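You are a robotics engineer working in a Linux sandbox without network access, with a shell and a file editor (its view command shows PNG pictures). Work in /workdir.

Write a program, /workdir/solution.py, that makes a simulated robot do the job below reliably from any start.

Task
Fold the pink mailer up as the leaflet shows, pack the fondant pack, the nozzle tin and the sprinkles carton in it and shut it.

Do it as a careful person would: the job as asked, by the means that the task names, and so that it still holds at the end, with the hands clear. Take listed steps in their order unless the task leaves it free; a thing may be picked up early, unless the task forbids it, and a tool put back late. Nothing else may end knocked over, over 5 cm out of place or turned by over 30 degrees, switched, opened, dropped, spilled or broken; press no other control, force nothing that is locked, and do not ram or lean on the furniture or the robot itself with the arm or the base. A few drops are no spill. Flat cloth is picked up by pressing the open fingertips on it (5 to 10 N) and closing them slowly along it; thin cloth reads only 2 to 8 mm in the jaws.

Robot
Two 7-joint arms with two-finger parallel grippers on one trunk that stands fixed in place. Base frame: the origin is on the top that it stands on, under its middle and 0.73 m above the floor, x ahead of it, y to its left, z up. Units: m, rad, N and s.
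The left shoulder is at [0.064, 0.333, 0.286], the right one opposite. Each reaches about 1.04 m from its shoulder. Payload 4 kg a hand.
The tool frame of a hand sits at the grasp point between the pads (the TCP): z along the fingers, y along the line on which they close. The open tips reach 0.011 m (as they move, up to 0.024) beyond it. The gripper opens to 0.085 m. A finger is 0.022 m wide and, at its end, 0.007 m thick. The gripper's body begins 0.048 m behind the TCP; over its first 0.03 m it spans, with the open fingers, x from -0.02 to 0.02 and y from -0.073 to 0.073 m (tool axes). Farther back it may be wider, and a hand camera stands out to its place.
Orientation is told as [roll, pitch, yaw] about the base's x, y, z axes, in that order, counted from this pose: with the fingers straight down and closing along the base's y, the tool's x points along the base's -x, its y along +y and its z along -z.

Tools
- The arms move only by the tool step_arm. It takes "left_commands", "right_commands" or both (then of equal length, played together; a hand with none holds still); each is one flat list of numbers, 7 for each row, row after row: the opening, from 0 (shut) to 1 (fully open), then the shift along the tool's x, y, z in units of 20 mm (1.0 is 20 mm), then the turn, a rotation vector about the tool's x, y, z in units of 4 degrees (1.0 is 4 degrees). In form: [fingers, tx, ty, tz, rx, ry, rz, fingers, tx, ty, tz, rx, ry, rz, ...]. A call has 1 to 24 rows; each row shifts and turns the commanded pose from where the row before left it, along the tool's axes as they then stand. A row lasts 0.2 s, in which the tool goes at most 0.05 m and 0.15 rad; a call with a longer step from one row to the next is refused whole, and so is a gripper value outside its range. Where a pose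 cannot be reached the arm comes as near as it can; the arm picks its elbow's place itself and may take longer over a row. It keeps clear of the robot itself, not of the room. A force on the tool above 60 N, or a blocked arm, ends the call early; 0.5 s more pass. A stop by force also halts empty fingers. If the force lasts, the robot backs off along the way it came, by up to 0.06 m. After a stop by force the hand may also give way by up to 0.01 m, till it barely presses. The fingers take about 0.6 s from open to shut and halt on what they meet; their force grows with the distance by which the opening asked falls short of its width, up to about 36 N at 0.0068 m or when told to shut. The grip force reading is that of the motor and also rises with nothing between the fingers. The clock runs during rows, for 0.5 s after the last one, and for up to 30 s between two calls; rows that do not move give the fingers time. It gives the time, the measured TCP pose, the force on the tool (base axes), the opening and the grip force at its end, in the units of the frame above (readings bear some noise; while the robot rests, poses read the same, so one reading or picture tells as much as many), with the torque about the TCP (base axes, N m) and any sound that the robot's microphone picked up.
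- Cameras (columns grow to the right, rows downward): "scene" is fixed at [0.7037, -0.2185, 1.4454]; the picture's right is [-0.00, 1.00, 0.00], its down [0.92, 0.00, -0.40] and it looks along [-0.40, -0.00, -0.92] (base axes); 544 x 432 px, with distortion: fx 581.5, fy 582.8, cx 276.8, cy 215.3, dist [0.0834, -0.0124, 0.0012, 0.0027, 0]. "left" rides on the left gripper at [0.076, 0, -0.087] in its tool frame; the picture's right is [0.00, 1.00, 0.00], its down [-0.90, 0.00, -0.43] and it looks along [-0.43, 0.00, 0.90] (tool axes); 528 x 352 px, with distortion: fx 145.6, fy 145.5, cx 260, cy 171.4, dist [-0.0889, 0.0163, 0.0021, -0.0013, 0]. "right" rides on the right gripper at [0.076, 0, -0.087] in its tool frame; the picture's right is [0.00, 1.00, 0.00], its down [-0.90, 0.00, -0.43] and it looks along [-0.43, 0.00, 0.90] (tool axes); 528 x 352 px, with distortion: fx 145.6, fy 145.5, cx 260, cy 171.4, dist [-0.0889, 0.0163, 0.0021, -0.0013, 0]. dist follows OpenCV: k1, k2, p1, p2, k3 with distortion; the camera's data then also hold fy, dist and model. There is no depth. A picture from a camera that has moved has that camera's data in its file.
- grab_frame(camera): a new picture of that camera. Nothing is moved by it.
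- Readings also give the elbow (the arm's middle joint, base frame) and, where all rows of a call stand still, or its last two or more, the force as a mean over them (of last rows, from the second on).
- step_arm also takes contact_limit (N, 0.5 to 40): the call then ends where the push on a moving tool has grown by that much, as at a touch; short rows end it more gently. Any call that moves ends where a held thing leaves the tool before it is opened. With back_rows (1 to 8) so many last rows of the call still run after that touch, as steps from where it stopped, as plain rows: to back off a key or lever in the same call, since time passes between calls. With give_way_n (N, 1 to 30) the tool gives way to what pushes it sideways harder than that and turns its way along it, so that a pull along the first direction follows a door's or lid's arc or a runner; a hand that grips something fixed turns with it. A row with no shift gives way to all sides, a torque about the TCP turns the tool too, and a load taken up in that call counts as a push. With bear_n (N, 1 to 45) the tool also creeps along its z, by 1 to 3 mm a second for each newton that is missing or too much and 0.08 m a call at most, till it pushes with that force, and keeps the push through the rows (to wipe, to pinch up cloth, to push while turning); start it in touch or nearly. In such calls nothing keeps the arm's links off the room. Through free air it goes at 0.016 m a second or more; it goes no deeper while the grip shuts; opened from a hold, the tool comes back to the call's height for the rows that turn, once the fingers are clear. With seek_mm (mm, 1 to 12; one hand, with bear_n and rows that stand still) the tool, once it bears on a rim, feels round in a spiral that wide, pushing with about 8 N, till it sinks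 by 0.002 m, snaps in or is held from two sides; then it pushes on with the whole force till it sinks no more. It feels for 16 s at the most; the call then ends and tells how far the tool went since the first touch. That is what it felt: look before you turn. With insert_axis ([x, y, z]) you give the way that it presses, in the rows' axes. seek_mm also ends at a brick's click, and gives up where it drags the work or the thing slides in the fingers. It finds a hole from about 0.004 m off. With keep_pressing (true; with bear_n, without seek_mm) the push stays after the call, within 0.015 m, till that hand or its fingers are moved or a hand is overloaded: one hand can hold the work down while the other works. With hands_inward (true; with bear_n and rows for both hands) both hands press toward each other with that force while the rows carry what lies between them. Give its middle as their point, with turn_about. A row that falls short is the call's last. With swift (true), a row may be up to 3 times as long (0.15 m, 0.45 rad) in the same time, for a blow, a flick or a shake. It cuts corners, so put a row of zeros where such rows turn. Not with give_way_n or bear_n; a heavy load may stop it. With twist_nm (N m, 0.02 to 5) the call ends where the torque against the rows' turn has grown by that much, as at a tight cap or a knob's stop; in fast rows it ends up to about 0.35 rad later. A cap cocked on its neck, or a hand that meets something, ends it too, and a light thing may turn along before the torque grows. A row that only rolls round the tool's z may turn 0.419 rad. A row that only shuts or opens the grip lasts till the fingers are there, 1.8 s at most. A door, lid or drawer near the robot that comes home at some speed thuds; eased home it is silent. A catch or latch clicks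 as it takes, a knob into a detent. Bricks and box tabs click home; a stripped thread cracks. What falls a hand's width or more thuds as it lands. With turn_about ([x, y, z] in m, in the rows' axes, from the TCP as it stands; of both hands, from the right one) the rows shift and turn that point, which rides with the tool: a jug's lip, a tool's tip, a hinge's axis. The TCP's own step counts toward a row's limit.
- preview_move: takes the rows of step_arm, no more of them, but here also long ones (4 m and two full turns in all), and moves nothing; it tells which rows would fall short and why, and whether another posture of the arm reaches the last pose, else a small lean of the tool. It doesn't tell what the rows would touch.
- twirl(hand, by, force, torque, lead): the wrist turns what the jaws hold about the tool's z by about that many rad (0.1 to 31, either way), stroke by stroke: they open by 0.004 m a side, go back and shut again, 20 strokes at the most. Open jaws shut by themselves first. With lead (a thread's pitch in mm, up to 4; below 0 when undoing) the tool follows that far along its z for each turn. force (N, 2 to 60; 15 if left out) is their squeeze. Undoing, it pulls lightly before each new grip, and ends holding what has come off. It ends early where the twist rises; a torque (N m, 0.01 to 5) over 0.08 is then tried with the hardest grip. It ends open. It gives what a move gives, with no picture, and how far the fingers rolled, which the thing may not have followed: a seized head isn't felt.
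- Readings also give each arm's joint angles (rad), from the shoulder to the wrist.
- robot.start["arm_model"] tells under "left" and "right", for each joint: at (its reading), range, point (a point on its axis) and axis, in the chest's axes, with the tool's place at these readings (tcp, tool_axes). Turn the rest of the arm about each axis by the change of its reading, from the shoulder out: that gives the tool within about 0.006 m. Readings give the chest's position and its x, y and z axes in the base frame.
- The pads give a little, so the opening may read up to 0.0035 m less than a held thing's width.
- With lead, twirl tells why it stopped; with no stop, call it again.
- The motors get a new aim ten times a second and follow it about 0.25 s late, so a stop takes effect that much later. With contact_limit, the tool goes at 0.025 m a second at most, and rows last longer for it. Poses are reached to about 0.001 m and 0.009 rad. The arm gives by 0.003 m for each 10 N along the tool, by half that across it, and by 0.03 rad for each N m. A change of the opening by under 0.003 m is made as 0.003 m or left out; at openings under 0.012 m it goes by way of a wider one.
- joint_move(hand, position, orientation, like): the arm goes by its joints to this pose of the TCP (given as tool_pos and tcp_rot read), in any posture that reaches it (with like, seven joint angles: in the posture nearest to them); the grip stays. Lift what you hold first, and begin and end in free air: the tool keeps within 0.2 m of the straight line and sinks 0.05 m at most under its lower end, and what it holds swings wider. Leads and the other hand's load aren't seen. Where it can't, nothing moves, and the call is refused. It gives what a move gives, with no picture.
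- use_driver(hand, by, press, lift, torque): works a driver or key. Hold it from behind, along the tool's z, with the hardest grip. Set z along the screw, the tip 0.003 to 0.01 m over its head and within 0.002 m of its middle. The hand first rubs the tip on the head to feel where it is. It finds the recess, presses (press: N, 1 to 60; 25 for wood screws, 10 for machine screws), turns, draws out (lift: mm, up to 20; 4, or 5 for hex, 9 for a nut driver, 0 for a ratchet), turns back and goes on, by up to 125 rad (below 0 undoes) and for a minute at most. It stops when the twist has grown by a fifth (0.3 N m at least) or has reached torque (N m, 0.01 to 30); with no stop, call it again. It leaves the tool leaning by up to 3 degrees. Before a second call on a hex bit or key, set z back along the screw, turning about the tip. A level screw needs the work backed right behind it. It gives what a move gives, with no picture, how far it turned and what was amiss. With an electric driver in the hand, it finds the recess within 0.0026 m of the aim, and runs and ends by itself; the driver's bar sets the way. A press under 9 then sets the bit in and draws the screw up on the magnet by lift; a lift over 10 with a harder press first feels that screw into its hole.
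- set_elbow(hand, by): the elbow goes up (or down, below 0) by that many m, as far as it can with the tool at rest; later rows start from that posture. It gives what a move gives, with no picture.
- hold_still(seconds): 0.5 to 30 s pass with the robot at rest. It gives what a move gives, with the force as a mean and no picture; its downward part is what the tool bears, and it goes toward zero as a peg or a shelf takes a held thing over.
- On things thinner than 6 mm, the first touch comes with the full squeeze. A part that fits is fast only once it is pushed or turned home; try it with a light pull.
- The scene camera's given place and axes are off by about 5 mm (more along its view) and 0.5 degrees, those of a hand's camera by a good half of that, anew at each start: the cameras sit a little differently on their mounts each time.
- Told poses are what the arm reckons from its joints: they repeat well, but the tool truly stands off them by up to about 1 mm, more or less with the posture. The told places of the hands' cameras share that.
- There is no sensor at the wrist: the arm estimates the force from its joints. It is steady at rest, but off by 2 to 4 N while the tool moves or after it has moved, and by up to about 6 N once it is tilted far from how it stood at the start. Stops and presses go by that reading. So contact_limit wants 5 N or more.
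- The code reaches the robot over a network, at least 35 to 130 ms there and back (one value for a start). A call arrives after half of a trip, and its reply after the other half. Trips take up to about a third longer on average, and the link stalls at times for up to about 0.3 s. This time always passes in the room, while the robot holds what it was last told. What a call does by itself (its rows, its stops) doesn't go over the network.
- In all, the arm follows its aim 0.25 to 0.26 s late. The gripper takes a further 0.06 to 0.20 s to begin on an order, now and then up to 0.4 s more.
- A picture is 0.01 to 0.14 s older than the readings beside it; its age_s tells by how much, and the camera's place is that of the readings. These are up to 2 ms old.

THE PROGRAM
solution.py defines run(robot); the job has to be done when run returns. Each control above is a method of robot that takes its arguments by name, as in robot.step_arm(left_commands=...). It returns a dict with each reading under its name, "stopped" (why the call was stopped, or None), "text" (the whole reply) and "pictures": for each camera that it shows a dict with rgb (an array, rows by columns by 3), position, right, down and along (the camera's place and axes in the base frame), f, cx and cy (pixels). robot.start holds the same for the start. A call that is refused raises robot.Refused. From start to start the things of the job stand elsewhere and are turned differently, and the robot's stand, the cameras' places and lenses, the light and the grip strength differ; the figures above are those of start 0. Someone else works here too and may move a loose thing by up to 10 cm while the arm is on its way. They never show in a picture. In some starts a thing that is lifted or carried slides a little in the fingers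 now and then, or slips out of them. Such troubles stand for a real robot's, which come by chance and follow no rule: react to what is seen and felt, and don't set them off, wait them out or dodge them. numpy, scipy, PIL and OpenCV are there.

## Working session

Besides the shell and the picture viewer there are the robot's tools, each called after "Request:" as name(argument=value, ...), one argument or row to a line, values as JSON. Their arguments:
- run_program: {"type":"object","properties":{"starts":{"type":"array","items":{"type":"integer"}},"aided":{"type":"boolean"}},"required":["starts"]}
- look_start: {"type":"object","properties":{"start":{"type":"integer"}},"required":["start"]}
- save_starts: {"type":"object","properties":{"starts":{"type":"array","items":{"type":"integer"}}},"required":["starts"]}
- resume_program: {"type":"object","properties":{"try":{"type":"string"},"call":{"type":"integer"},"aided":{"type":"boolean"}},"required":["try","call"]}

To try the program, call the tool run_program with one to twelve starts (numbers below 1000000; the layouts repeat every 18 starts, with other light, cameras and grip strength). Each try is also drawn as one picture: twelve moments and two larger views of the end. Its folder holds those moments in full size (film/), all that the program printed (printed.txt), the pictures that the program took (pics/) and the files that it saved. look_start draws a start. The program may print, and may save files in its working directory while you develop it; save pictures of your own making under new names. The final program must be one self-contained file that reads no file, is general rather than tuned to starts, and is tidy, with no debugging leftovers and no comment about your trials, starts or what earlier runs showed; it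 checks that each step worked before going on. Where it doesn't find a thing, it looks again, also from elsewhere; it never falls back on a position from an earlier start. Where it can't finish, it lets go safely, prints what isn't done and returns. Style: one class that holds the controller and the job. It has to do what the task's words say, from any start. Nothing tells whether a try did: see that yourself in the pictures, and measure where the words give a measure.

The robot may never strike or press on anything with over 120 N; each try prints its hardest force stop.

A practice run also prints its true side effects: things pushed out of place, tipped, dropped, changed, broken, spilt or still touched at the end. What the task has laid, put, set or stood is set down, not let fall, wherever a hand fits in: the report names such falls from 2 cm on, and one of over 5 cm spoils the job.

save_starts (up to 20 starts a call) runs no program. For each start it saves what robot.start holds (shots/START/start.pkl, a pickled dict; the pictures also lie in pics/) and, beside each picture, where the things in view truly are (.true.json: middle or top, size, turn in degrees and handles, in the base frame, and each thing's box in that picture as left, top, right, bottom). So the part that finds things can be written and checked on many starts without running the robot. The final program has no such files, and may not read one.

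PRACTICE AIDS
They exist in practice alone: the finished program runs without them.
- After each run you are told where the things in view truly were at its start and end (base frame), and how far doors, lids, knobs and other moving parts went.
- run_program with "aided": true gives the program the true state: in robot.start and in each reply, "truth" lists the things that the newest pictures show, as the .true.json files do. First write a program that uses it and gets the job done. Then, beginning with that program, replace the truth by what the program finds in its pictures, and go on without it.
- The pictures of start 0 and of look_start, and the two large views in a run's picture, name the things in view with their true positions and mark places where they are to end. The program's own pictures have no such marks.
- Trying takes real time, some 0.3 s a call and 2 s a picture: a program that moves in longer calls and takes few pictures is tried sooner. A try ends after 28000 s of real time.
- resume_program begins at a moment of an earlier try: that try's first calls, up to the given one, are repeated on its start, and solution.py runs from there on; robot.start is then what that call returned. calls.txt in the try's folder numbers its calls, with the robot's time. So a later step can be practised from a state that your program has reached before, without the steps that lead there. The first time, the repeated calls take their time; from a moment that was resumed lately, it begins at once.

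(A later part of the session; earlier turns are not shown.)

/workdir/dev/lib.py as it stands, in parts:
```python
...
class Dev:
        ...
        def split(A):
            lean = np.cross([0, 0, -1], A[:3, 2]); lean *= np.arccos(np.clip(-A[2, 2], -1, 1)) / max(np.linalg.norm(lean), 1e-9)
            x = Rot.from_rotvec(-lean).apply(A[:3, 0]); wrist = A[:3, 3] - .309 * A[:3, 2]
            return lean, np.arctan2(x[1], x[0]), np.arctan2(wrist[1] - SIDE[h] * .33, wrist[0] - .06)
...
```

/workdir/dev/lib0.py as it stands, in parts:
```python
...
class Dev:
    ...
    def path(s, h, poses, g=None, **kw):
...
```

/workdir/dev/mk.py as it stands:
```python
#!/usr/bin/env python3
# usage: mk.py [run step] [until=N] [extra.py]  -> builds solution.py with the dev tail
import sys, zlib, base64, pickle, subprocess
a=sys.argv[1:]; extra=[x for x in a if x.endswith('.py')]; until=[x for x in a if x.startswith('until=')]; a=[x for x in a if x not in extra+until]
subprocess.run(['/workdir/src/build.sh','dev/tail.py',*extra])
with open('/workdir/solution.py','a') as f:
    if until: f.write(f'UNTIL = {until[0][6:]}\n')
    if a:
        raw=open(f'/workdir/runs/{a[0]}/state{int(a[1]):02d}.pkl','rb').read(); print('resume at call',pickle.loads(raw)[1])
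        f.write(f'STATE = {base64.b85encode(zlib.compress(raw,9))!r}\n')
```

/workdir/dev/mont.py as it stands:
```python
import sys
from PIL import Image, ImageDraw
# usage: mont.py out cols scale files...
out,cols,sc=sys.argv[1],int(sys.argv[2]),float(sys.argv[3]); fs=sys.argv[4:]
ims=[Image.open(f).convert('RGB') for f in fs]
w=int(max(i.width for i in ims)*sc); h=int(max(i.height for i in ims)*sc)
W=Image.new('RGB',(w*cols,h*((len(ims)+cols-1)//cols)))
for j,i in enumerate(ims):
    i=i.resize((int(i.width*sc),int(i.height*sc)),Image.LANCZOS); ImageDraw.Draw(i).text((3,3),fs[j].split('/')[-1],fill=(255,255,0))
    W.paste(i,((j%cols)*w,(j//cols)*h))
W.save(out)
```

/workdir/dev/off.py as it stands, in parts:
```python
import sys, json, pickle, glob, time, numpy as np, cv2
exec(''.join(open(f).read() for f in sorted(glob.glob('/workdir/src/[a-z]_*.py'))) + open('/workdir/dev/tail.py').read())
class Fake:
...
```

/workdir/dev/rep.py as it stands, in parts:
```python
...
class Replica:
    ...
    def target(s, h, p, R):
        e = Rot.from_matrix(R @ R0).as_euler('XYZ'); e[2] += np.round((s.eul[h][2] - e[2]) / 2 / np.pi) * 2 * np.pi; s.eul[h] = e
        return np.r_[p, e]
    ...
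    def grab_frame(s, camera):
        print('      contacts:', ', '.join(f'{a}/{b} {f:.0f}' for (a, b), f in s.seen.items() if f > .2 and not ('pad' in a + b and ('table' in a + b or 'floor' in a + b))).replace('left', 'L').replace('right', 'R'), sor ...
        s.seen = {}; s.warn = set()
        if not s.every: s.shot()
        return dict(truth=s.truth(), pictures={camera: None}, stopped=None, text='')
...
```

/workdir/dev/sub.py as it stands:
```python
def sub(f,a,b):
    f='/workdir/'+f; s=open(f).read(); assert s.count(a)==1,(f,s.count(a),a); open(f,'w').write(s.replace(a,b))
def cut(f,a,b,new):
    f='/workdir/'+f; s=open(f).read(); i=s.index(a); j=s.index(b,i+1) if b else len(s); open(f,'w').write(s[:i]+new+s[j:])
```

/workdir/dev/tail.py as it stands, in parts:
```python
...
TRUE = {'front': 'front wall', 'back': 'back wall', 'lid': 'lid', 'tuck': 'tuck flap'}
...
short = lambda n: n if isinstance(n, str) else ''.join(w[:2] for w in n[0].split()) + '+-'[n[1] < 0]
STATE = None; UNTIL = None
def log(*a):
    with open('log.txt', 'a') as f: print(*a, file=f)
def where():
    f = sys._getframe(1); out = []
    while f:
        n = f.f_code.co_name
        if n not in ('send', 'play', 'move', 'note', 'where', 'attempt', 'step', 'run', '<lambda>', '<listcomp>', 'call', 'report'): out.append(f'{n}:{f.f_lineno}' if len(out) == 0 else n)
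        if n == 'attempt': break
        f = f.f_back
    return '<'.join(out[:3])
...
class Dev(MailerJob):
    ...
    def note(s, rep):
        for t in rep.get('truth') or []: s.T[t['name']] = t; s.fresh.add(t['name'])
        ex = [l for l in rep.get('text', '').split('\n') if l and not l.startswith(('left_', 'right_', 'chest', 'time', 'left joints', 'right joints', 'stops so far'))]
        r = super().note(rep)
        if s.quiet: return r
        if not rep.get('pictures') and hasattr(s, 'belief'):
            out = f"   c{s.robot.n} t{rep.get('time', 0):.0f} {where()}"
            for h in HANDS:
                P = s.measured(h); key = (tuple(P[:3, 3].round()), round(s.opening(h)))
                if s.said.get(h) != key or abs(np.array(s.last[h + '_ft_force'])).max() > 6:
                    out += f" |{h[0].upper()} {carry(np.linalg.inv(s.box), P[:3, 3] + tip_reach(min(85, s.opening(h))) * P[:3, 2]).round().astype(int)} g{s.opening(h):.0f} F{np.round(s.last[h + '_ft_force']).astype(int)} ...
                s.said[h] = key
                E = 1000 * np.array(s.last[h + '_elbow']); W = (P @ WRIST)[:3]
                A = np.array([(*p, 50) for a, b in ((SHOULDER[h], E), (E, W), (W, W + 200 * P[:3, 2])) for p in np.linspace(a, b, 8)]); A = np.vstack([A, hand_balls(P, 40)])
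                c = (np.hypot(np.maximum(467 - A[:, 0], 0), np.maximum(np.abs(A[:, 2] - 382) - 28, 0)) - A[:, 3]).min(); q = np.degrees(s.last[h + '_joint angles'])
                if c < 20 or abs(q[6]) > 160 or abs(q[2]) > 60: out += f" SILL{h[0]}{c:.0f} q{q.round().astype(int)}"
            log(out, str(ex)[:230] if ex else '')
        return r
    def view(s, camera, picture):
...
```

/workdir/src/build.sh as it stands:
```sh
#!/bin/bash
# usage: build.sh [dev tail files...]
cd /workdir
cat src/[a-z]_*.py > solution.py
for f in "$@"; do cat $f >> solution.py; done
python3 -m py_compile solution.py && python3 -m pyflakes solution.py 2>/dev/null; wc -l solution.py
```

Request:
resume_program(
  try="043_start5",
  call=46,
  aided=true,
)

```text
start 5: the program ran to its end; ended at 156 s after 107 calls; force stops 0; side effects: kit box is still touched; kit box back is still touched; picture: runs/044_start5/film.png
truly, at the start (base frame, m): pink mailer middle [0.169, 0.113, 0.002], turned -80.0 degrees; fondant pack middle [0.0, 0.55, 0.012], turned -140.0 degrees; pink mailer inside top [0.173, 0.113, 0.003], turned -80.0 degrees; nozzle tin middle [0.107, -0.192, 0.011], turned 125.0 degrees; sprinkles carton middle [0.282, -0.186, 0.013], turned 33.0 degrees; pink mailer right lid wing middle [0.357, 0.031, 0.002], turned to 0.0 degrees (shut 90.0, open 0.0); leaflet middle [0.482, 0.548, 0.133], turned -92.0 degrees; pink mailer right back ear middle [0.274, 0.005, 0.002], turned to 0.0 degrees (shut 90.0, open 0.0); pink mailer lid middle [0.336, 0.143, 0.002], turned to -0.0 degrees (shut 90.0, open 0.0); pink mailer tuck flap middle [0.415, 0.157, 0.002], turned to -0.0 degrees (shut 90.0, open 0.0); pink mailer back wall middle [0.253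, 0.128, 0.002], turned to -0.0 degrees (shut 90.0, open 0.0); pink mailer right outer wall middle [0.192, -0.018, 0.002], turned to -0.0 degrees (shut 90.0, open 0.0); pink mailer right wall top middle [0.198, -0.05, 0.002], turned to 0.0 degrees (shut 90.0, open 0.0); pink mailer right inner wall middle [0.204, -0.081, 0.002], turned to 0.0 degrees (shut 90.0, open 0.0); pink mailer left lid wing middle [0.316, 0.254, 0.002], turned to 0.0 degrees (shut 90.0, open 0.0); pink mailer left back ear middle [0.23, 0.25, 0.002], turned to 0.0 degrees (shut 90.0, open 0.0)
truly, at the end (base frame, m): pink mailer middle [0.31, 0.001, 0.002], turned -80.0 degrees; fondant pack middle [0.0, 0.55, 0.012], turned -140.0 degrees; pink mailer inside top [0.314, 0.002, 0.003], turned -80.0 degrees; nozzle tin middle [0.287, 0.357, 0.011], turned -60.0 degrees; sprinkles carton middle [0.291, -0.33, 0.013], turned 0.0 degrees; pink mailer back wall middle [0.394, 0.016, 0.002], turned to -0.0 degrees (shut 90.0, open 0.0); pink mailer front wall middle [0.226, -0.014, 0.002], turned to 0.6 degrees (shut 90.0, open 0.0); pink mailer lid middle [0.477, 0.031, 0.002], turned to 0.0 degrees (shut 90.0, open 0.0); pink mailer right front ear middle [0.249, -0.136, 0.002], turned to 0.3 degrees (shut 90.0, open 0.0); pink mailer left back ear middle [0.371, 0.139, 0.002], turned to 1.0 degrees (shut 90.0, open 0.0); pink mailer right back ear middle [0.414, -0.107, 0.002], turned to 0.7 degrees (shut 90.0, open 0.0); pink mailer left outer wall middle [0.287, 0.132, 0.002], turned to 0.2 degrees (shut 90.0, open 0.0); pink mailer right outer wall middle [0.333, -0.129, 0.002], turned to 0.1 degrees (shut 90.0, open 0.0); pink mailer left front ear middle [0.205, 0.109, 0.002], turned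 to 0.2 degrees (shut 90.0, open 0.0); pink mailer left lid wing middle [0.458, 0.142, 0.002], turned to 0.6 degrees (shut 90.0, open 0.0); pink mailer right lid wing middle [0.497, -0.081, 0.002], turned to 0.3 degrees (shut 90.0, open 0.0)
truly, parts that move: pink mailer right lid wing turns from 90 (shut) to 0 (open) degrees: 0 at the start, 0 to 0.3 on the way, 0.3 at the end; pink mailer right back ear turns from 90 (shut) to 0 (open) degrees: 0 at the start, 0 to 0.7 on the way, 0.7 at the end; pink mailer lid turns from 90 (shut) to 0 (open) degrees: -0 at the start, -0 to 0.1 on the way, 0 at the end; pink mailer tuck flap turns from 90 (shut) to 0 (open) degrees: -0 at the start, -0 to -0 on the way, 0 at the end; pink mailer back wall turns from 90 (shut) to 0 (open) degrees: -0 at the start, -0 to -0 on the way, -0 at the end; pink mailer right outer wall turns from 90 (shut) to 0 (open) degrees: -0 at the start, -0 to 0.1 on the way, 0.1 at the end; pink mailer right wall top turns from 90 (shut) to 0 (open) degrees: 0 at the start, 0 to 0.4 on the way, 0.3 at the end; pink mailer right inner wall turns from 90 (shut) to 0 (open) degrees: 0 at the start, 0 to 0.1 on the way, 0.1 at the end
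2] F [-10.6  -1.7  -2.4] H [-0.3  1.2 22.1] front 2.7 [0.224, -0.013, 0.003] [0.308, 0.001, 0.002]
z7 tip [  25.9 -114.5    5.5] F [-10.7  -2.8  -2.7] H [-0.1  1.1 22.1] front 5.7 [0.225, -0.013, 0.004] [0.309, 0.002, 0.002]
== 7 -2 -6
down tip [  23.6 -131.2    0.5] F [ 0.6 -0.2  3.9] H [-0.4  1.1 22. ] front 0.5 [0.225, -0.013, 0.002] [0.309, 0.002, 0.002]
push tip [  24.6 -116.2    0.5] F [-4.5 -0.5  4.2] H [-0.3  1.1 22. ] front 0.5 [0.225, -0.013, 0.002] [0.309, 0.002, 0.002]
z0 tip [  24.6 -116.     0.6] F [-3.6 -0.5 -0.6] H [-0.4  0.9 22.1] front 0.5 [0.225, -0.013, 0.002] [0.309, 0.002, 0.002]
z2 tip [  24.4 -115.9    1.5] F [-3.4  0.1 -3.1] H [-0.3  1.1 22.1] front 1.5 [0.225, -0.013, 0.002] [0.309, 0.002, 0.002]
z4 tip [  24.6 -115.7    3.5] F [-4.5  0.3 -3.6] H [-0.4  1.  22.1] front 3.4 [0.225, -0.013, 0.003] [0.309, 0.002, 0.002]
z7 tip [  24.1 -114.5    7.5] F [-1.3  1.  -2.5] H [-0.3  1.2 22.1] front 0.7 [0.225, -0.013, 0.002] [0.309, 0.002, 0.002]
== 12 -2 -6
down tip [  24.4 -131.3    0.3] F [-0.8 -1.6  6.1] H [-0.2  1.  21.9] front 0.7 [0.225, -0.013, 0.002] [0.309, 0.002, 0.002]
push tip [  24.5 -115.4    0.4] F [-13.   -1.5   7.4] H [-0.2  1.  22.1] front 0.6 [0.225, -0.013, 0.002] [0.309, 0.002, 0.002]
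z0 tip [  24.6 -115.     0.6] F [-12.4  -0.8   2.9] H [-0.4  1.1 22. ] front 0.6 [0.225, -0.013, 0.002] [0.309, 0.002, 0.002]
z2 tip [  25.  -114.6    1.1] F [-10.9  -1.7  -0.9] H [-0.2  1.1 21.9] front 1.1 [0.225, -0.013, 0.002] [0.309, 0.001, 0.002]
z4 tip [  25.1 -114.7    3.8] F [-9.9 -0.3 -1.1] H [ 0.  1. 22.] front 3.8 [0.225, -0.013, 0.003] [0.309, 0.001, 0.002]
z7 tip [  25.3 -114.4    6.3] F [-9.4 -0.4 -2.4] H [ 0.   0.9 21.9] front 6.3 [0.225, -0.013, 0.005] [0.309, 0.001, 0.002]
== 12 -2 5
down tip [  24.1 -131.3    0.5] F [-2.8 -2.8  7.8] H [ 0.1  0.9 21.9] front 0.4 [0.225, -0.013, 0.002] [0.309, 0.001, 0.002]
push tip [  24.1 -114.2    0. ] F [-14.6   1.6   7.6] H [ 0.   1.  21.9] front 0.3 [0.225, -0.013, 0.002] [0.309, 0.001, 0.002]
z0 tip [  24.1 -113.9    0.1] F [-13.5   1.9   2.6] H [-0.1  0.9 21.9] front 0.4 [0.225, -0.013, 0.002] [0.309, 0.001, 0.002]
z2 tip [  25.1 -113.3    0.3] F [-12.    1.6  -2. ] H [-0.1  0.5 20.8] front 0.5 [0.226, -0.014, 0.002] [0.31, 0.001, 0.002]
z4 tip [  24.8 -113.4    1.9] F [-10.5   2.   -2.9] H [-0.1  0.4 20.7] front 2.0 [0.226, -0.014, 0.003] [0.31, 0.001, 0.002]
z7 tip [  25.3 -113.2    5.5] F [-9.9  0.9 -1.9] H [-0.1  0.5 20.8] front 5.3 [0.226, -0.014, 0.004] [0.31, 0.001, 0.002]
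```

```bash
cd /workdir; head -14 runs/044_start5/printed.txt | cut -c1-170; ls runs/044_start5/pics | tail -5; python3 dev/mont.py v/m.png 2 1.2 $(ls runs/044_start5/pics/*right.png | tail -30 | sed -n '2p;6p;12p;18p')
```

```text
== 7 -2 0
down tip [  24.1 -131.     0.2] F [-0.5  0.1  4.7] H [-2.6  2.5 24.7] front 0.2 [0.219, -0.012, 0.002] [0.303, 0.002, 0.002]
push tip [  24.5 -120.5   -0. ] F [-13.4  -1.    6.7] H [-2.5  2.4 24.7] front 0.1 [0.219, -0.012, 0.002] [0.303, 0.002, 0.002]
z0 tip [  25.2 -118.2    0.1] F [-8.8 -1.6  2.5] H [-1.   0.9 21.4] front -0.0 [0.221, -0.012, 0.002] [0.305, 0.002, 0.002]
z2 tip [  25.3 -118.2    1.2] F [-7.2 -0.9 -0.7] H [-1.7  1.7 22.1] front 0.8 [0.221, -0.012, 0.002] [0.305, 0.002, 0.002]
z4 tip [  25.5 -118.1    2.8] F [-8.4 -1.2 -1.5] H [-1.7  2.9 23.5] front 2.7 [0.221, -0.012, 0.003] [0.305, 0.002, 0.002]
z7 tip [  25.5 -118.     5.7] F [-9.1 -1.5 -3.5] H [-1.6  2.9 23.5] front 5.5 [0.222, -0.012, 0.004] [0.306, 0.002, 0.002]
== 12 -2 0
down tip [  24.4 -131.4   -0. ] F [-0.6 -0.9  3. ] H [-1.7  2.7 23.3] front 0.5 [0.221, -0.012, 0.002] [0.306, 0.002, 0.002]
push tip [  25.4 -115.9    0.1] F [-14.8  -0.3   5.7] H [-0.7  1.6 22.9] front 0.4 [0.223, -0.013, 0.002] [0.307, 0.002, 0.002]
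z0 tip [  25.5 -115.5    0.1] F [-13.1  -0.4   1.3] H [-0.4  1.6 23. ] front 0.4 [0.224, -0.013, 0.002] [0.308, 0.002, 0.002]
z2 tip [  25.6 -115.1    0.7] F [-10.3  -0.2  -2.2] H [-0.1  1.2 22.1] front 1.1 [0.224, -0.013, 0.002] [0.308, 0.001, 0.002]
z4 tip [  25.7 -114.6    2.2] F [-10.6  -1.7  -2.4] H [-0.3  1.2 22.1] front 2.7 [0.224, -0.013, 0.003] [0.308, 0.001, 0.002]
z7 tip [  25.9 -114.5    5.5] F [-10.7  -2.8  -2.7] H [-0.1  1.1 22.1] front 5.7 [0.225, -0.013, 0.004] [0.309, 0.002, 0.002]
170_right.png
172_right.json
172_right.png
175_right.json
175_right.png
```

View /workdir/v/m.png

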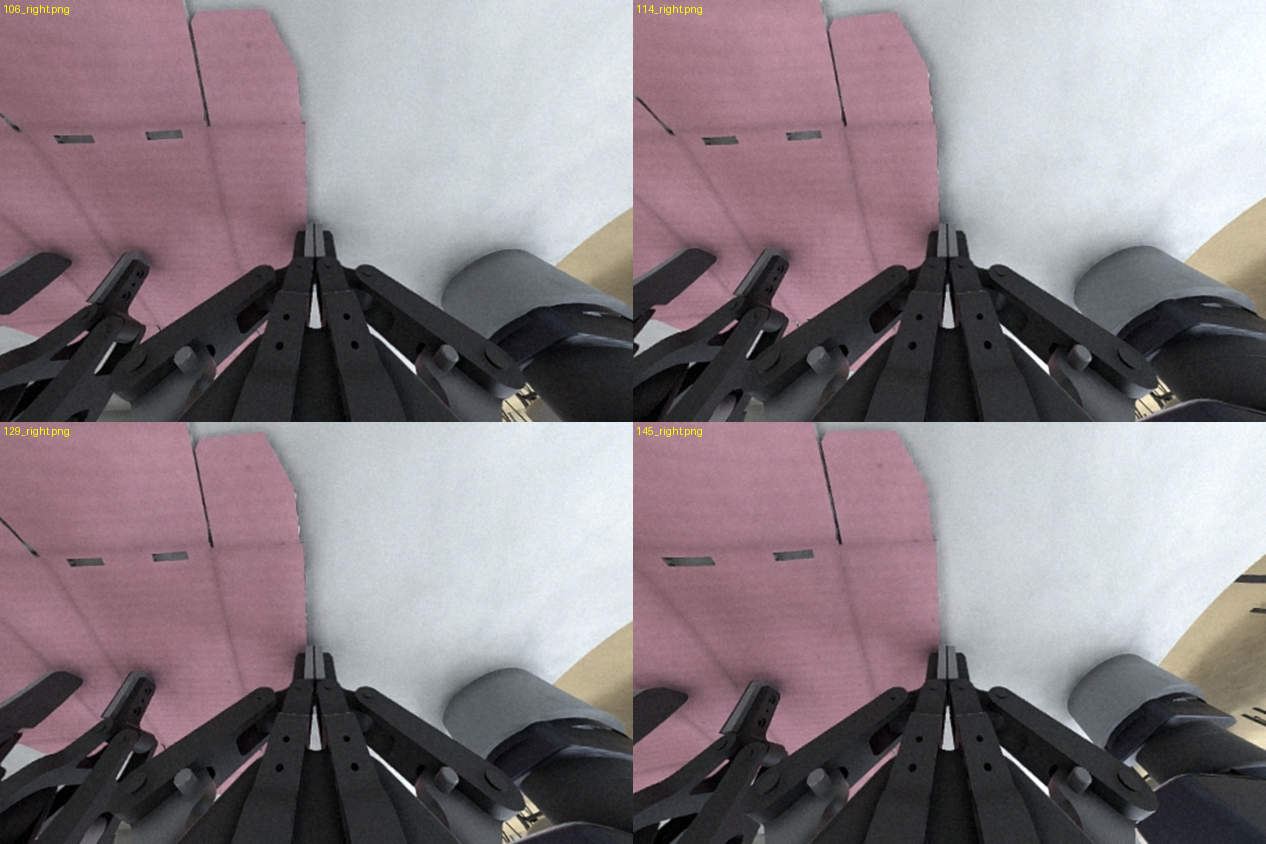

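```bash
cd /workdir; f() { sed 's/SILL[lr]-\?[0-9]* q\[[^]]*\]//g' | grep -v 'wait:.*latch.*[^]]$' | cut -c1-170; }; echo 8; awk '/STEP 6/{f=1} /STEP 7/{f=0} f' runs/043_start8/log.txt | grep 'latch\|raise_outer' | f; echo 0;  awk '/STEP 5/{f=1} /STEP 7/{f=0} f' runs/043_start0/log.txt | grep 'latch\|LOOK\|TROU\|raise_outer:11[67][06]' | grep -v 'wait:.*F\[[^]]*\] *$' | f
```

```text
8
   c303 t465 grip:255<raise_outer<second_end |L [ 54 -57  27] g3 F[ 0 -2  0] |R [-355 -291  169] g0 F[ 0 -1  0] 
   c304 t468 travel:302<approach<raise_outer |L [ 54 -57  27] g3 F[-1 -2 -1] |R [-187    8   92] g0 F[ 0 -1  1] 
   c307 t470 raise_outer:1164<second_end |R [-188    9   12] g0 F[ 0 -1  1] 
   c308 t472 raise_outer:1165<second_end |L [ 57 -56  27] g3 F[2 5 3] |R [-172   10    4] g0 F[-3 -7  0] 
   c309 t474 raise_outer:1166<second_end |R [-149   10   48] g0 F[-3 -5  3] 
   c310 t476 wait:263<raise_outer<second_end 
   c311 t477 raise_outer:1169<second_end |L [ 55 -56  27] g3 F[ 1 -2  1] |R [-181    9   72] g0 F[ 0 -1 -1] 
   c312 t479 raise_outer:1170<second_end |L [ 55 -55  27] g3 F[2 2 1] |R [-114    9   40] g0 F[-2 -4 -2] 
   c313 t483 wait:263<raise_outer<second_end 
   c314 t484 raise_outer:1172<second_end |L [ 54 -55  27] g3 F[ 1 -2  1] |R [-166    9   98] g0 F[ 0 -1 -1] 
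   c318 t487 grip:255<latch<second_end |R [-168    7  110] g85 F[ 0 -1 -1] 
   c319 t488 latch:1188<second_end |R [-114    9   49] g85 F[0 0 1] 
   c320 t490 latch:1190<second_end |L [ 54 -57  27] g3 F[1 1 1] |R [-62   9  67] g85 F[-2 -2 -1] 
   c321 t492 latch:1191<second_end |L [ 55 -56  27] g3 F[ 0 -1  0] |R [-87   9  40] g32 F[ 0 -2  0] ['stopped in row 7 (right hand): the held thing left the tool; the com
   c322 t493 latch:1191<second_end |R [-88   8  37] g32 F[-2 -1  2] 
   c323 t494 latch:1193<second_end |L [ 55 -56  27] g3 F[-1 -1  1] |R [-89  21  40] g32 F[1 0 2] 
   c324 t496 raise_elbow:268<latch<second_end |L [ 55 -56  27] g3 F[ 0 -2  1] |R [-89  22  40] g32 F[2 0 1] ['right hand out of reach, approached as far as the arm can: r
   c325 t498 latch:1195<second_end |L [ 52 -56  27] g3 F[-2 -6  3] |R [-101   29   35] g21 F[3 7 7]  
   c326 t499 latch:1200<second_end |L [ 52 -56  27] g3 F[-2 -7  1] |R [-102   29   28] g20 F[ 4  5 10]  
   c327 t500 latch:1200<second_end |L [ 52 -56  27] g3 F[-3 -6  1] |R [-102   29   25] g20 F[ 5  4 21]  
   c328 t502 latch:1200<second_end |L [ 52 -56  27] g3 F[-2 -6  1] |R [-102   28   23] g20 F[ 3  1 36]  
   c329 t503 latch:1205<second_end |R [-102   28   23] g20 F[ 4  4 38]  
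   c331 t505 latch:1205<second_end |L [ 53 -56  27] g3 F[0 0 1] |R [-103   28   25] g18 F[-1  0  4]  ['stopped in row 2 (right hand): the held thing left the tool; the co
   c332 t506 latch:1205<second_end |L [ 53 -55  27] g3 F[-1  0  1] |R [-104   29   23] g21 F[ 4  6 43]  ['heard: click, click']
   c334 t508 latch:1207<second_end |R [-103   30   36] g18 F[ 1  0 -2]  ['stopped in row 4 (right hand): the held thing left the tool; the commanded pose is now the measu
   c335 t509 latch:1207<second_end |R [-100   30   44] g18 F[1 1 0]  
   c336 t511 latch:1207<second_end |R [-100   30   80] g18 F[1 1 0]  
   c337 t512 latch:1208<second_end |R [-120  -10  125] g18 F[1 0 0] 
0
 LOOK locate:1440<look<approach lr d0.4 m0.005 cpu0.1 t311 v61 at[297.1   0.9  90.6] err[ 0.1 -0.1 -0. ] front=72/74 baea+=86/88 frea-=85/86 baea-=86/89
 LOOK locate:1440<look<approach lr d0.3 m0.006 cpu0.2 t328 v63 at[314.8 -58.4 119.9] err[-0.2 -0.4 -0. ] front=80/83 frea+=87/90 baea+=86/88 in+=88/92 frea-=85/85 baea-=8
 LOOK locate:1440<look<approach lr d0.3 m0.011 cpu0.2 t362 v65 at[232.1 -51.3  89.3] err[-0.9  0.7 -0.2] back=86/85 frea+=87/85 baea+=86/89 in+=88/89 baea-=91/89 ri-=9/6 
   c232 t367 raise_outer:1166<first_end |L [153   9  45] g0 F[1 8 6] |R [-102   38   24] g3 F[-1 -3  7] 
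   c235 t372 raise_outer:1170<first_end |L [114   9  38] g0 F[ 1  2 -1] |R [-102   39   24] g3 F[-1 -4  4] 
 LOOK locate:1440<look<confirm lrs d0.3 m0.014 cpu0.3 t377 v68 at[236.  -55.3  85.9] err[-0.   1.7 -0.1] back=87/88 frea+=89/85 baea+=89/89 ou+=46/47 ri+=10/12 in+=88/91 
   c241 t379 grip:255<latch<first_end |L [172  21 107] g85 F[-1  0  1]  
   c242 t381 latch:1188<first_end |L [115   8  45] g85 F[-1  0  2] |R [-100   37   24] g3 F[-1 -2  4] 
   c243 t384 raise_elbow:268<latch<first_end |L [115   9  45] g85 F[0 1 2] ['left hand out of reach, approached as far as the arm can: row 1']
   c244 t385 latch:1190<first_end |L [64  8 64] g85 F[0 2 0] 
   c245 t387 latch:1191<first_end |L [88  9 37] g32 F[-2  0  1] 
   c246 t389 latch:1193<first_end |L [89 21 41] g32 F[0 2 0]  |R [-99  36  24] g3 F[-1 -2  4] 
   c247 t391 latch:1195<first_end |L [100  30  38] g21 F[  0 -10  16]  |R [-97  35  24] g3 F[0 2 4] 
   c248 t392 latch:1200<first_end |L [101  30  31] g20 F[-2 -6 18]  
   c249 t394 latch:1200<first_end |L [103  28  26] g21 F[0 0 1]  |R [-96  36  25] g3 F[-2  2  0] ['stopped in row 1 (left hand): the held thing left the tool; the command
   c250 t396 latch:1200<first_end |L [105  29  26] g20 F[0 0 0]  |R [-96  35  25] g3 F[-1  1 -2] ['stopped in row 1 (left hand): the held thing left the tool; the command
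   c251 t397 latch:1200<first_end |L [105  30  26] g20 F[-2  2 27]  |R [-96  35  24] g3 F[-1  1 -2] 
   c252 t397 latch:1200<first_end |L [105  29  24] g20 F[-2  3 40]  
   c253 t398 latch:1205<first_end |L [107  29  24] g20 F[-2  1 37]  
   c255 t401 latch:1205<first_end |L [107  28  24] g22 F[-3  0 40]  
   c257 t404 latch:1205<first_end |L [108  28  23] g23 F[-4 -4 34]  |R [-96  36  24] g3 F[-2  4 -2] 
   c259 t406 latch:1205<first_end |L [108  28  23] g24 F[-5 -4 40]  ['heard: click, click']
   c261 t408 latch:1207<first_end |L [101  30  48] g18 F[ 1  1 -1]  |R [-97  36  24] g3 F[-2 -1 -1] ['stopped in row 5 (left hand): the held thing left the tool; the comm
   c262 t409 latch:1207<first_end |L [100  30  57] g18 F[-1  2 -1]  
   c263 t410 latch:1207<first_end |L [100  30  80] g18 F[-1  1 -1]  |R [-97  36  24] g3 F[-2  0 -2] 
   c264 t412 latch:1208<first_end |L [120 -10 125] g18 F[0 1 0] 
 LOOK locate:1440<look<approach lr d0.6 m0.005 cpu0.2 t428 v70 at[231.  -49.8  90.5] err[ 1.  -0.8 -0.1] front=88/90 back=88/89 frea+=90/90 ou+=90/90 ri+=78/78 in+=102/10
 LOOK locate:1440<look<approach lr d0.5 m0.000 cpu0.1 t431 v72 at[229.3 -49.7  90.7] err[-0.7 -0.7  0.1]
 LOOK locate:1440<look<approach lr d0.7 m0.001 cpu0.2 t449 v74 at[235.  114.3  68.8] err[-1.   1.3 -0.7] front=90/90 back=88/88
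 LOOK locate:1440<look<approach lr d0.3 m0.002 cpu0.1 t456 v76 at[235.8 114.7  68.7] err[ 0.8  0.7 -0.1] in-=88/87
   c295 t461 raise_outer:1166<second_end |R [-149    9   48] g0 F[-5 -5  4] 
   c298 t467 raise_outer:1170<second_end |L [ 56 -56  27] g3 F[3 6 2] |R [-113    8   39] g0 F[-3 -5 -2] 
 LOOK locate:1440<look<confirm lrs d0.3 m0.001 cpu0.2 t471 v79 at[236.2 114.9  69.1] err[1.2 0.9 0.3] frea-=86/84 ou-=49/47 ri-=9/7
   c304 t474 grip:255<latch<second_end |R [-166    8  110] g85 F[-1  0 -1] 
   c305 t475 latch:1188<second_end |R [-111    8   48] g85 F[-2  1  0] 
   c306 t477 latch:1190<second_end |L [ 54 -56  27] g3 F[2 4 2] |R [-62   8  67] g85 F[-2 -3 -2] 
   c307 t479 latch:1191<second_end |L [ 55 -56  27] g3 F[2 4 1] |R [-87   8  41] g32 F[-3 -3  2] 
   c308 t480 latch:1193<second_end |L [ 54 -54  26] g3 F[-1  3  3] |R [-87  20  44] g32 F[ 1 -5  0] 
   c309 t483 raise_elbow:268<latch<second_end |L [ 54 -54  26] g3 F[-1  3  1] |R [-87  20  44] g32 F[-1 -3  0] ['right hand out of reach, approached as far as the arm can
   c310 t485 latch:1195<second_end |L [ 52 -54  26] g3 F[-5 -1  4] |R [-98  28  38] g20 F[4 4 7]  
   c311 t486 latch:1200<second_end |L [ 52 -54  26] g3 F[-6 -1 10] |R [-99  29  32] g20 F[2 0 7] 
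   c312 t486 latch:1200<second_end |R [-100   28   28] g20 F[ 2 -1 15] 
   c313 t487 latch:1200<second_end |R [-100   28   26] g21 F[ 3 -5 30] 
   c314 t488 latch:1200<second_end |R [-100   28   25] g21 F[ 3 -6 40] 
   c315 t489 latch:1205<second_end |R [-101   27   24] g21 F[ 2 -3 38] 
   c317 t491 latch:1205<second_end |R [-102   27   24] g21 F[ 0 -3 37] 
   c319 t493 latch:1205<second_end |L [ 52 -54  26] g3 F[-3 -2  1] |R [-103   27   24] g21 F[ 0 -3 39] 
   c321 t496 latch:1205<second_end |R [-104   27   24] g21 F[-3 -2 38] 
   c323 t498 latch:1205<second_end |R [-104   28   23] g22 F[-3  0 39] 
   c325 t500 latch:1205<second_end |L [ 52 -55  26] g3 F[-1 -2  2] |R [-105   28   24] g26 F[-3  4 34] 
   c327 t503 latch:1207<second_end |L [ 53 -57  27] g3 F[-1  1  3] |R [-98  29  43] g18 F[-2 -1 -3] ['stopped in row 5 (right hand): the held thing left the tool; the com
   c328 t504 latch:1207<second_end |L [ 53 -56  27] g3 F[-2 -1  2] |R [-99  31  45] g18 F[ 2  0 -2] 
   c329 t505 latch:1207<second_end |L [ 53 -56  27] g3 F[-1  0  0] |R [-100   30   80] g20 F[ 0 -2 -3]  
   c330 t507 latch:1208<second_end |L [ 53 -56  27] g3 F[-2  1  0] |R [-120  -10  124] g20 F[-1  0 -1] 
TROUBLE RuntimeError('the tabs did not click home')
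 LOOK locate:1440<look lrs d0.8 m0.000 cpu0.2 t519 v82 at[237.5 113.8  69.3] err[ 1.5 -0.2  0.5] back=88/89 ou-=52/52 ri-=32/19
 LOOK locate:1440<look<approach lr d0.8 m0.002 cpu0.2 t524 v84 at[235.1 114.7  68.7] err[-0.9  0.7 -0.1] back=88/88 in-=87/90
 LOOK locate:1440<look<approach lr d0.3 m0.002 cpu0.2 t532 v86 at[236.1 115.4  68.3] err[ 1.1  0.4 -0.5] in-=87/98
   c350 t534 raise_outer:1170<second_end |L [ 56 -56  27] g3 F[2 3 2] |R [-115    8   38] g0 F[-2 -3 -3] 
 LOOK locate:1440<look<confirm lrs d0.3 m0.001 cpu0.2 t539 v89 at[236.3 115.4  68.7] err[1.3 0.4 0.2] in-=87/93
   c356 t541 grip:255<latch<second_end |R [-168    7  108] g85 F[ 0  0 -1] 
   c357 t543 latch:1188<second_end |R [-114    8   46] g85 F[-1  0 -2] 
   c358 t544 latch:1190<second_end |L [ 54 -56  26] g3 F[1 1 1] |R [-64   7  65] g85 F[-1  0 -1] 
   c359 t547 latch:1191<second_end |L [ 56 -56  26] g3 F[0 3 0] |R [-89   9  38] g30 F[-1  0 -1] ['stopped in row 7 (right hand): the held thing left the tool; the comman
   c360 t548 latch:1191<second_end |L [ 56 -56  26] g3 F[0 4 2] |R [-89   8  36] g30 F[-2  0  0] 
   c361 t549 latch:1193<second_end |R [-89  20  40] g30 F[ 0 -1 -1] 
   c362 t551 raise_elbow:268<latch<second_end |R [-90  21  41] g33 F[ 0 -1 -1] ['right hand out of reach, approached as far as the arm can: row 1']
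   c363 t553 latch:1195<second_end |L [ 54 -55  26] g3 F[-4 -5  5] |R [-104   29   32] g20 F[3 3 1]  
   c364 t554 latch:1200<second_end |R [-104   29   27] g19 F[3 2 8] 
   c365 t555 latch:1200<second_end |R [-104   29   25] g19 F[ 4  0 21] 
   c366 t556 latch:1200<second_end |R [-104   28   23] g19 F[ 2 -2 35] 
   c367 t557 latch:1205<second_end |R [-104   28   23] g20 F[ 1 -2 40] 
   c369 t559 latch:1205<second_end |R [-105   28   24] g21 F[ 2  2 38] 
   c371 t561 latch:1205<second_end |R [-105   28   22] g20 F[ 0  4 36] ['heard: click, click']
   c373 t564 latch:1207<second_end |L [ 56 -55  26] g3 F[0 0 0] |R [-101   30   80] g19 F[ 1  0 -1]  
   c374 t566 latch:1208<second_end |R [-120  -10  125] g19 F[-1  2 -1] 
```

```bash
cd /workdir/dev; cat > /tmp/e.py <<'EOF'
import sys; sys.path.insert(0,'/workdir/dev')
from sub import *
sub('dev/tail.py',"""            log(out, str(ex)[:230] if ex else '')
""","""            if any(w in where() for w in WATCH) and s.T:
                s.fresh = set()
                for c in HANDS:
                    if s.target[c][2, 3] < 140:
                        for t in s.robot.grab_frame(camera=c).get('truth') or []: s.T[t['name']] = t; s.fresh.add(t['name'])
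                for n, k in TRUE.items():
                    if 'pink mailer ' + k in s.fresh:
                        t = s.T['pink mailer ' + k]['now']
                        if abs(t - s.said.get(('w', n), 0)) > 1: out += f' {short(n)}={t:.0f}'; s.said['w', n] = t
            log(out, (str(ex)[:230] if ex else '').replace('; the commanded pose is now the measured one', '').replace('stopped in ', ''))
""")
sub('dev/tail.py',"STATE = None; UNTIL = None","STATE = None; UNTIL = None; WATCH = ()")
sub('dev/tail.py',"if c < 20 or abs(q[6]) > 160 or abs(q[2]) > 60: out +=","if c < 20 and SILL or abs(q[6]) > 165: out +=")
sub('dev/tail.py',"WATCH = ()","WATCH = (); SILL = False")
sub('dev/tail.py',"""f"   c{s.robot.n} t{rep.get('time', 0):.0f} {where()}\"""","""f"   c{s.robot.n} t{rep.get('time', 0):.0f} {where().rsplit('<', 1)[0]}\"""")
sub('dev/tail.py',"""F{np.round(s.last[h + '_ft_force']).astype(int)}\"""","""F{np.round(s.box[:3, :3].T @ s.last[h + '_ft_force']).astype(int)}\"""")
sub('dev/mk.py',"until=[x for x in a if x.startswith('until=')]","until=[x for x in a if '=' in x]")
sub('dev/mk.py',"    if until: f.write(f'UNTIL = {until[0][6:]}\\n')\n","    for x in until:\n        k,v=x.split('='); f.write(f'{k.upper()} = {v.split(\",\") if k==\"watch\" else v}\\n')\n")
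EOF
python3 /tmp/e.py; cd ..; dev/mk.py 043_start0 6 until=7 watch=latch; tail -c 300 solution.py | cut -c1-100; grep -n 'UNTIL = \|WATCH = ' solution.py
```

```text
1479 solution.py
resume at call 268
ow`%hgd8++qvMEjxr`m^*C!Xr^wB2~Xkvid#C$)Dwf+z7Lp2QPR;z>M-C-KCScoI+I2`KR-p2QPR;z>M-C-KCScoI+Ii6`+Sp2U-
1375:STATE = None; UNTIL = None; WATCH = (); SILL = False
1480:UNTIL = 7
1481:WATCH = ['latch']
```

Request:
resume_program(
  try="043_start0",
  call=268,
  aided=true,
)

```text
start 0: the program ran to its end; ended at 527 s after 118 calls; force stops 0; side effects: none; picture: runs/045_start0/film.png
truly, at the start (base frame, m): pink mailer middle [0.159, -0.081, 0.002], turned 68.0 degrees; fondant pack middle [0.109, -0.622, 0.012], turned -168.0 degrees; pink mailer inside top [0.155, -0.08, 0.003], turned 68.0 degrees; nozzle tin middle [0.305, 0.212, 0.011], turned 64.0 degrees; pink mailer right front ear middle [0.284, 0.002, 0.002], turned to -0.0 degrees (shut 90.0, open 0.0); pink mailer front wall middle [0.238, -0.114, 0.002], turned to 0.0 degrees (shut 90.0, open 0.0); pink mailer right outer wall middle [0.209, 0.041, 0.002], turned to -0.0 degrees (shut 90.0, open 0.0); pink mailer right wall top middle [0.221, 0.071, 0.002], turned to 0.0 degrees (shut 90.0, open 0.0); pink mailer right inner wall middle [0.233, 0.101, 0.002], turned to 0.0 degrees (shut 90.0, open 0.0); pink mailer left front ear middle [0.19, -0.229, 0.002], turned to -0.0 degrees (shut 90.0, open 0.0); pink mailer right back ear middle [0.128, 0.066, 0.002], turned to 0.0 degrees (shut 90.0, open 0.0); pink mailer back wall middle [0.08, -0.049, 0.002], turned to -0.0 degrees (shut 90.0, open 0.0); pink mailer left outer wall middle [0.109, -0.204, 0.002], turned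 to -0.0 degrees (shut 90.0, open 0.0); pink mailer left wall top middle [0.097, -0.234, 0.002], turned to 0.0 degrees (shut 90.0, open 0.0)
truly, at the end (base frame, m): pink mailer middle [0.245, 0.0, 0.002], turned 90.0 degrees; fondant pack middle [0.109, -0.622, 0.012], turned -168.0 degrees; pink mailer inside top [0.241, 0.0, 0.003], turned 90.0 degrees; nozzle tin middle [0.294, 0.33, 0.011], turned 0.0 degrees; sprinkles carton middle [0.294, -0.304, 0.013], turned 0.0 degrees; pink mailer left wall top middle [0.244, -0.1, 0.06], turned to 76.6 degrees (shut 90.0, open 0.0); pink mailer right wall top middle [0.246, 0.1, 0.06], turned to 76.8 degrees (shut 90.0, open 0.0); pink mailer right lid wing middle [0.188, 0.114, 0.115], turned to 0.2 degrees (shut 90.0, open 0.0); pink mailer left lid wing middle [0.186, -0.112, 0.115], turned to 0.3 degrees (shut 90.0, open 0.0); pink mailer left outer wall middle [0.244, -0.103, 0.031], turned to 89.7 degrees (shut 90.0, open 0.0); pink mailer right outer wall middle [0.246, 0.104, 0.031], turned to 89.7 degrees (shut 90.0, open 0.0); pink mailer left inner wall middle [0.244, -0.096, 0.033], turned to 102.5 degrees (shut 90.0, open 0.0); pink mailer right inner wall middle [0.245, 0.097, 0.033], turned to 102.3 degrees (shut 90.0, open 0.0); pink mailer front wall middle [0.301, 0.0, 0.03], turned to 90.1 degrees (shut 90.0, open 0.0); pink mailer tuck flap middle [0.186, 0.001, 0.195], turned to -0.0 degrees (shut 90.0, open 0.0); pink mailer lid middle [0.187, 0.001, 0.115], turned to -0.1 degrees (shut 90.0, open 0.0)
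truly, parts that move: pink mailer right front ear turns from 90 (shut) to 0 (open) degrees: -0 at the start, -10.3 to 154.1 on the way, 89.5 at the end; pink mailer front wall turns from 90 (shut) to 0 (open) degrees: 0 at the start, 0 to 139.8 on the way, 90.1 at the end; pink mailer right outer wall turns from 90 (shut) to 0 (open) degrees: -0 at the start, -0.1 to 90.4 on the way, 89.7 at the end; pink mailer right wall top turns from 90 (shut) to 0 (open) degrees: 0 at the start, 0 to 81.1 on the way, 76.8 at the end; pink mailer right inner wall turns from 90 (shut) to 0 (open) degrees: 0 at the start, 0 to 154.3 on the way, 102.3 at the end; pink mailer left front ear turns from 90 (shut) to 0 (open) degrees: -0 at the start, -10.3 to 151.2 on the way, 89.5 at the end; pink mailer right back ear turns from 90 (shut) to 0 (open) degrees: 0 at the start, 0 to 150.6 on the way, 89.5 at the end; pink mailer back wall turns from 90 (shut) to 0 (open) degrees: -0 at the start, -0.1 to 89.4 on the way, 89.4 at the end
The mailer is folded, packed and shut.
end 386 526.7
```

```bash
cd /workdir; wc -l src/*; grep 'latch\|TROU' runs/045_start0/log.txt | cut -c1-190
```

```text
  164 src/a_head.py
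  171 src/b_ctl.py
    6 src/build.sh
  339 src/c_vis.py
  293 src/d_pack.py
  264 src/e_fold.py
   90 src/f_shut.py
   45 src/g_run.py
 1372 total
   c304 t474 grip:255<latch |R [-166    8  110] g85 F[ 0  1 -1] front=90 baea+=90 ou+=90 ri+=77 in+=102 frea-=86 baea-=86 ou-=49 ri-=9 in-=88 
   c307 t476 latch:1188 |R [-112    9   49] g85 F[0 2 0] 
   c310 t478 latch:1190 |L [ 54 -56  27] g3 F[4 1 2] |R [-62   8  67] g85 F[-3  1 -1] back=88 frea-=90 ou-=90 
   c313 t480 latch:1191 |L [ 55 -56  26] g3 F[1 0 2] |R [-87  10  40] g31 F[-2  1  1] ri-=12 in-=123 ['row 7 (right hand): the held thing left the tool']
   c316 t482 latch:1191 |R [-89   7  36] g31 F[-1  1  0] ou-=89 in-=127 
   c319 t484 latch:1193 |R [-89  20  41] g31 F[-2  0 -1] in-=129 
   c322 t486 raise_elbow:268<latch ['right hand out of reach, approached as far as the arm can: row 1']
   c325 t488 latch:1195 |L [ 53 -55  26] g3 F[-5  1  2] |R [-102   29   34] g20 F[7 0 5] ou-=91 ri-=45 in-=127 
   c328 t490 latch:1200 |R [-103   29   28] g20 F[ 7 -1  7] ri-=49 in-=125 
   c331 t491 latch:1200 |R [-102   29   25] g19 F[ 4 -2 20] ri-=70 in-=106 
   c334 t492 latch:1200 |R [-102   28   23] g19 F[ 1 -3 35] 
   c337 t493 latch:1205 |R [-102   28   23] g20 F[ 3 -1 38] 
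   c340 t494 wait:263<latch |R [-102   28   23] g20 F[ 3 -1 38] 
   c343 t496 latch:1205 |R [-103   28   24] g21 F[ 3  0 40] 
   c346 t497 wait:263<latch |R [-103   28   24] g20 F[ 4  0 40] in-=108 
   c349 t498 latch:1205 |R [-104   28   24] g21 F[ 4  1 37] in-=110 
   c352 t500 wait:263<latch |R [-104   28   24] g21 F[ 4  1 36] 
   c355 t501 latch:1205 |L [ 53 -55  26] g3 F[-4  0  2] |R [-106   28   23] g21 F[ 5  1 40] front=88 ri-=74 in-=106 
   c358 t502 wait:263<latch |R [-106   28   23] g22 F[ 6  1 40] ri-=77 in-=103 
   c361 t504 latch:1205 |R [-105   28   23] g24 F[ 9  2 36] ri-=80 in-=100 ['heard: click, click']
   c364 t506 wait:263<latch |R [-106   28   23] g25 F[ 7  2 35] 
   c367 t507 latch:1207 |L [ 55 -56  27] g3 F[0 1 1] |R [-100   30   43] g19 F[-1 -1 -1] front=90 back=89 ri-=77 in-=102 ['row 4 (right hand): the held thing left the tool']
   c370 t508 latch:1207 |R [-100   30   44] g19 F[-1 -1 -2] 
   c373 t510 latch:1207 |R [-100   30   80] g19 F[-2 -1 -2] 
   c376 t512 latch:1208 |R [-120  -10  125] g19 F[-1  1  0] 
```

```bash
cd /workdir; python3 - <<'EOF'
import re
for s in (8,0):
    best={}
    for l in open(f'runs/043_start{s}/log.txt'):
        if l.startswith('STEP'): step=l.split()[1]
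        for m in re.finditer(r'SILL([lr])(-?\d+) q(\[[^]]*\])',l):
            k=(step,l.split()[2].split('<')[0] if not l.split()[2].startswith(('travel','grip','wait','lift')) else l.split()[2].split(':')[0]+'<'+l.split('<')[1].split()[0],m[1]); 
            if k[1].startswith(('wait','grip')): continue
            if k not in best or int(m[2])<best[k][0]: best[k]=(int(m[2]),' '.join(m[3].split()))
    print(s)
    for k,v in best.items():
        if v[0]<20 or abs(int(v[1].strip('[]').split()[-1]))>160: print('  ',*k,*v)
EOF
```

```text
8
   1 take_along:834 l -7 [ -9 38 3 120 6 54 8]
   1 set_down:843 l 2 [ -9 41 3 120 6 50 8]
   1 set_down:844 l 3 [ -9 43 3 120 6 48 7]
   1 set_down:847 l -26 [ -9 36 3 117 5 58 8]
   2 travel<approach r -10 [ 37 35 -1 101 1 44 -137]
   2 bear_down:1021 r -10 [ 37 35 -1 101 1 44 -137]
   2 bear_down:1022 r -10 [ 37 35 -1 101 1 44 -137]
   2 lift<bear_down r -10 [ 37 35 -1 101 1 44 -137]
   2 fold_front:1040 r -5 [ 37 42 -1 104 2 35 -139]
   2 fold_front:1041 r 6 [ 38 42 -1 105 2 32 -140]
   5 latch:1193 l 18 [ 43 46 4 103 -26 64 -19]
   5 latch:1195 l 0 [ 40 58 3 91 -25 81 -23]
   5 latch:1200 l 4 [ 41 58 3 91 -25 81 -23]
   5 latch:1205 l 9 [ 42 58 5 91 -24 80 -26]
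   5 latch:1207 l -17 [ 37 51 2 95 -26 82 -17]
   5 let_go:1064 r 10 [ 1 41 -38 116 6 56 -41]
   6 latch:1195 r 14 [ 28 56 -18 101 -30 60 -42]
   6 latch:1200 r 13 [ 28 57 -17 101 -29 60 -42]
   6 latch:1205 r 16 [ 31 58 -15 98 -28 63 -48]
   6 latch:1207 r 15 [ 26 56 -19 103 -30 58 -38]
   11 tuck_in:1301 r 3 [ -29 85 15 138 -58 80 -100]
   11 tuck_in:1308 r -3 [ -25 86 21 140 -57 85 -122]
   11 tuck_in:1309 r 13 [ -23 88 19 135 -60 87 -124]
   11 tuck_in:1310 r 6 [ -32 82 25 127 -48 92 -123]
   11 tuck_in:1312 r 6 [ -32 82 25 127 -48 92 -123]
   11 tuck_in:1313 l 19 [ 24 67 -79 103 59 69 60]
   11 tuck_in:1313 r 6 [ -32 82 25 127 -48 92 -123]
   11 tuck_in:1315 r 6 [ -32 82 25 127 -48 92 -123]
   11 lift<tuck_in r 6 [ -32 82 25 127 -48 92 -123]
0
   0 travel<survey r -30 [ 2 9 6 107 -1 64 -13]
   2 travel<approach r 0 [ 43 33 10 106 -9 42 -136]
   2 bear_down:1021 r 0 [ 42 33 10 106 -9 42 -136]
   2 bear_down:1022 r 0 [ 42 33 10 106 -9 42 -136]
   2 lift<bear_down r 0 [ 42 33 10 106 -9 42 -136]
   2 fold_front:1040 r 2 [ 41 40 8 109 -10 32 -135]
   2 fold_front:1041 r 16 [ 35 40 -2 110 4 29 -150]
   5 latch:1193 l 16 [ 34 47 -10 102 -16 62 -27]
   5 latch:1195 l -7 [ 33 58 -9 90 -17 79 -31]
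   5 latch:1200 l -8 [ 33 59 -9 89 -17 78 -31]
   5 latch:1205 l 0 [ 35 59 -7 89 -15 78 -34]
   5 latch:1207 l -21 [ 29 53 -12 93 -18 79 -25]
   5 let_go:1064 r 14 [ 2 40 -36 117 5 56 -41]
   6 latch:1195 r 19 [ 34 55 -7 102 -39 64 -35]
   6 latch:1207 r 19 [ 30 48 -10 107 -40 62 -29]
   11 tuck_in:1308 r 14 [ -34 83 12 139 -57 75 -130]
   11 tuck_in:1313 l 14 [ 24 68 -80 103 59 70 61]
   11 tuck_in:1315 l 16 [ 24 67 -81 103 59 71 61]
```

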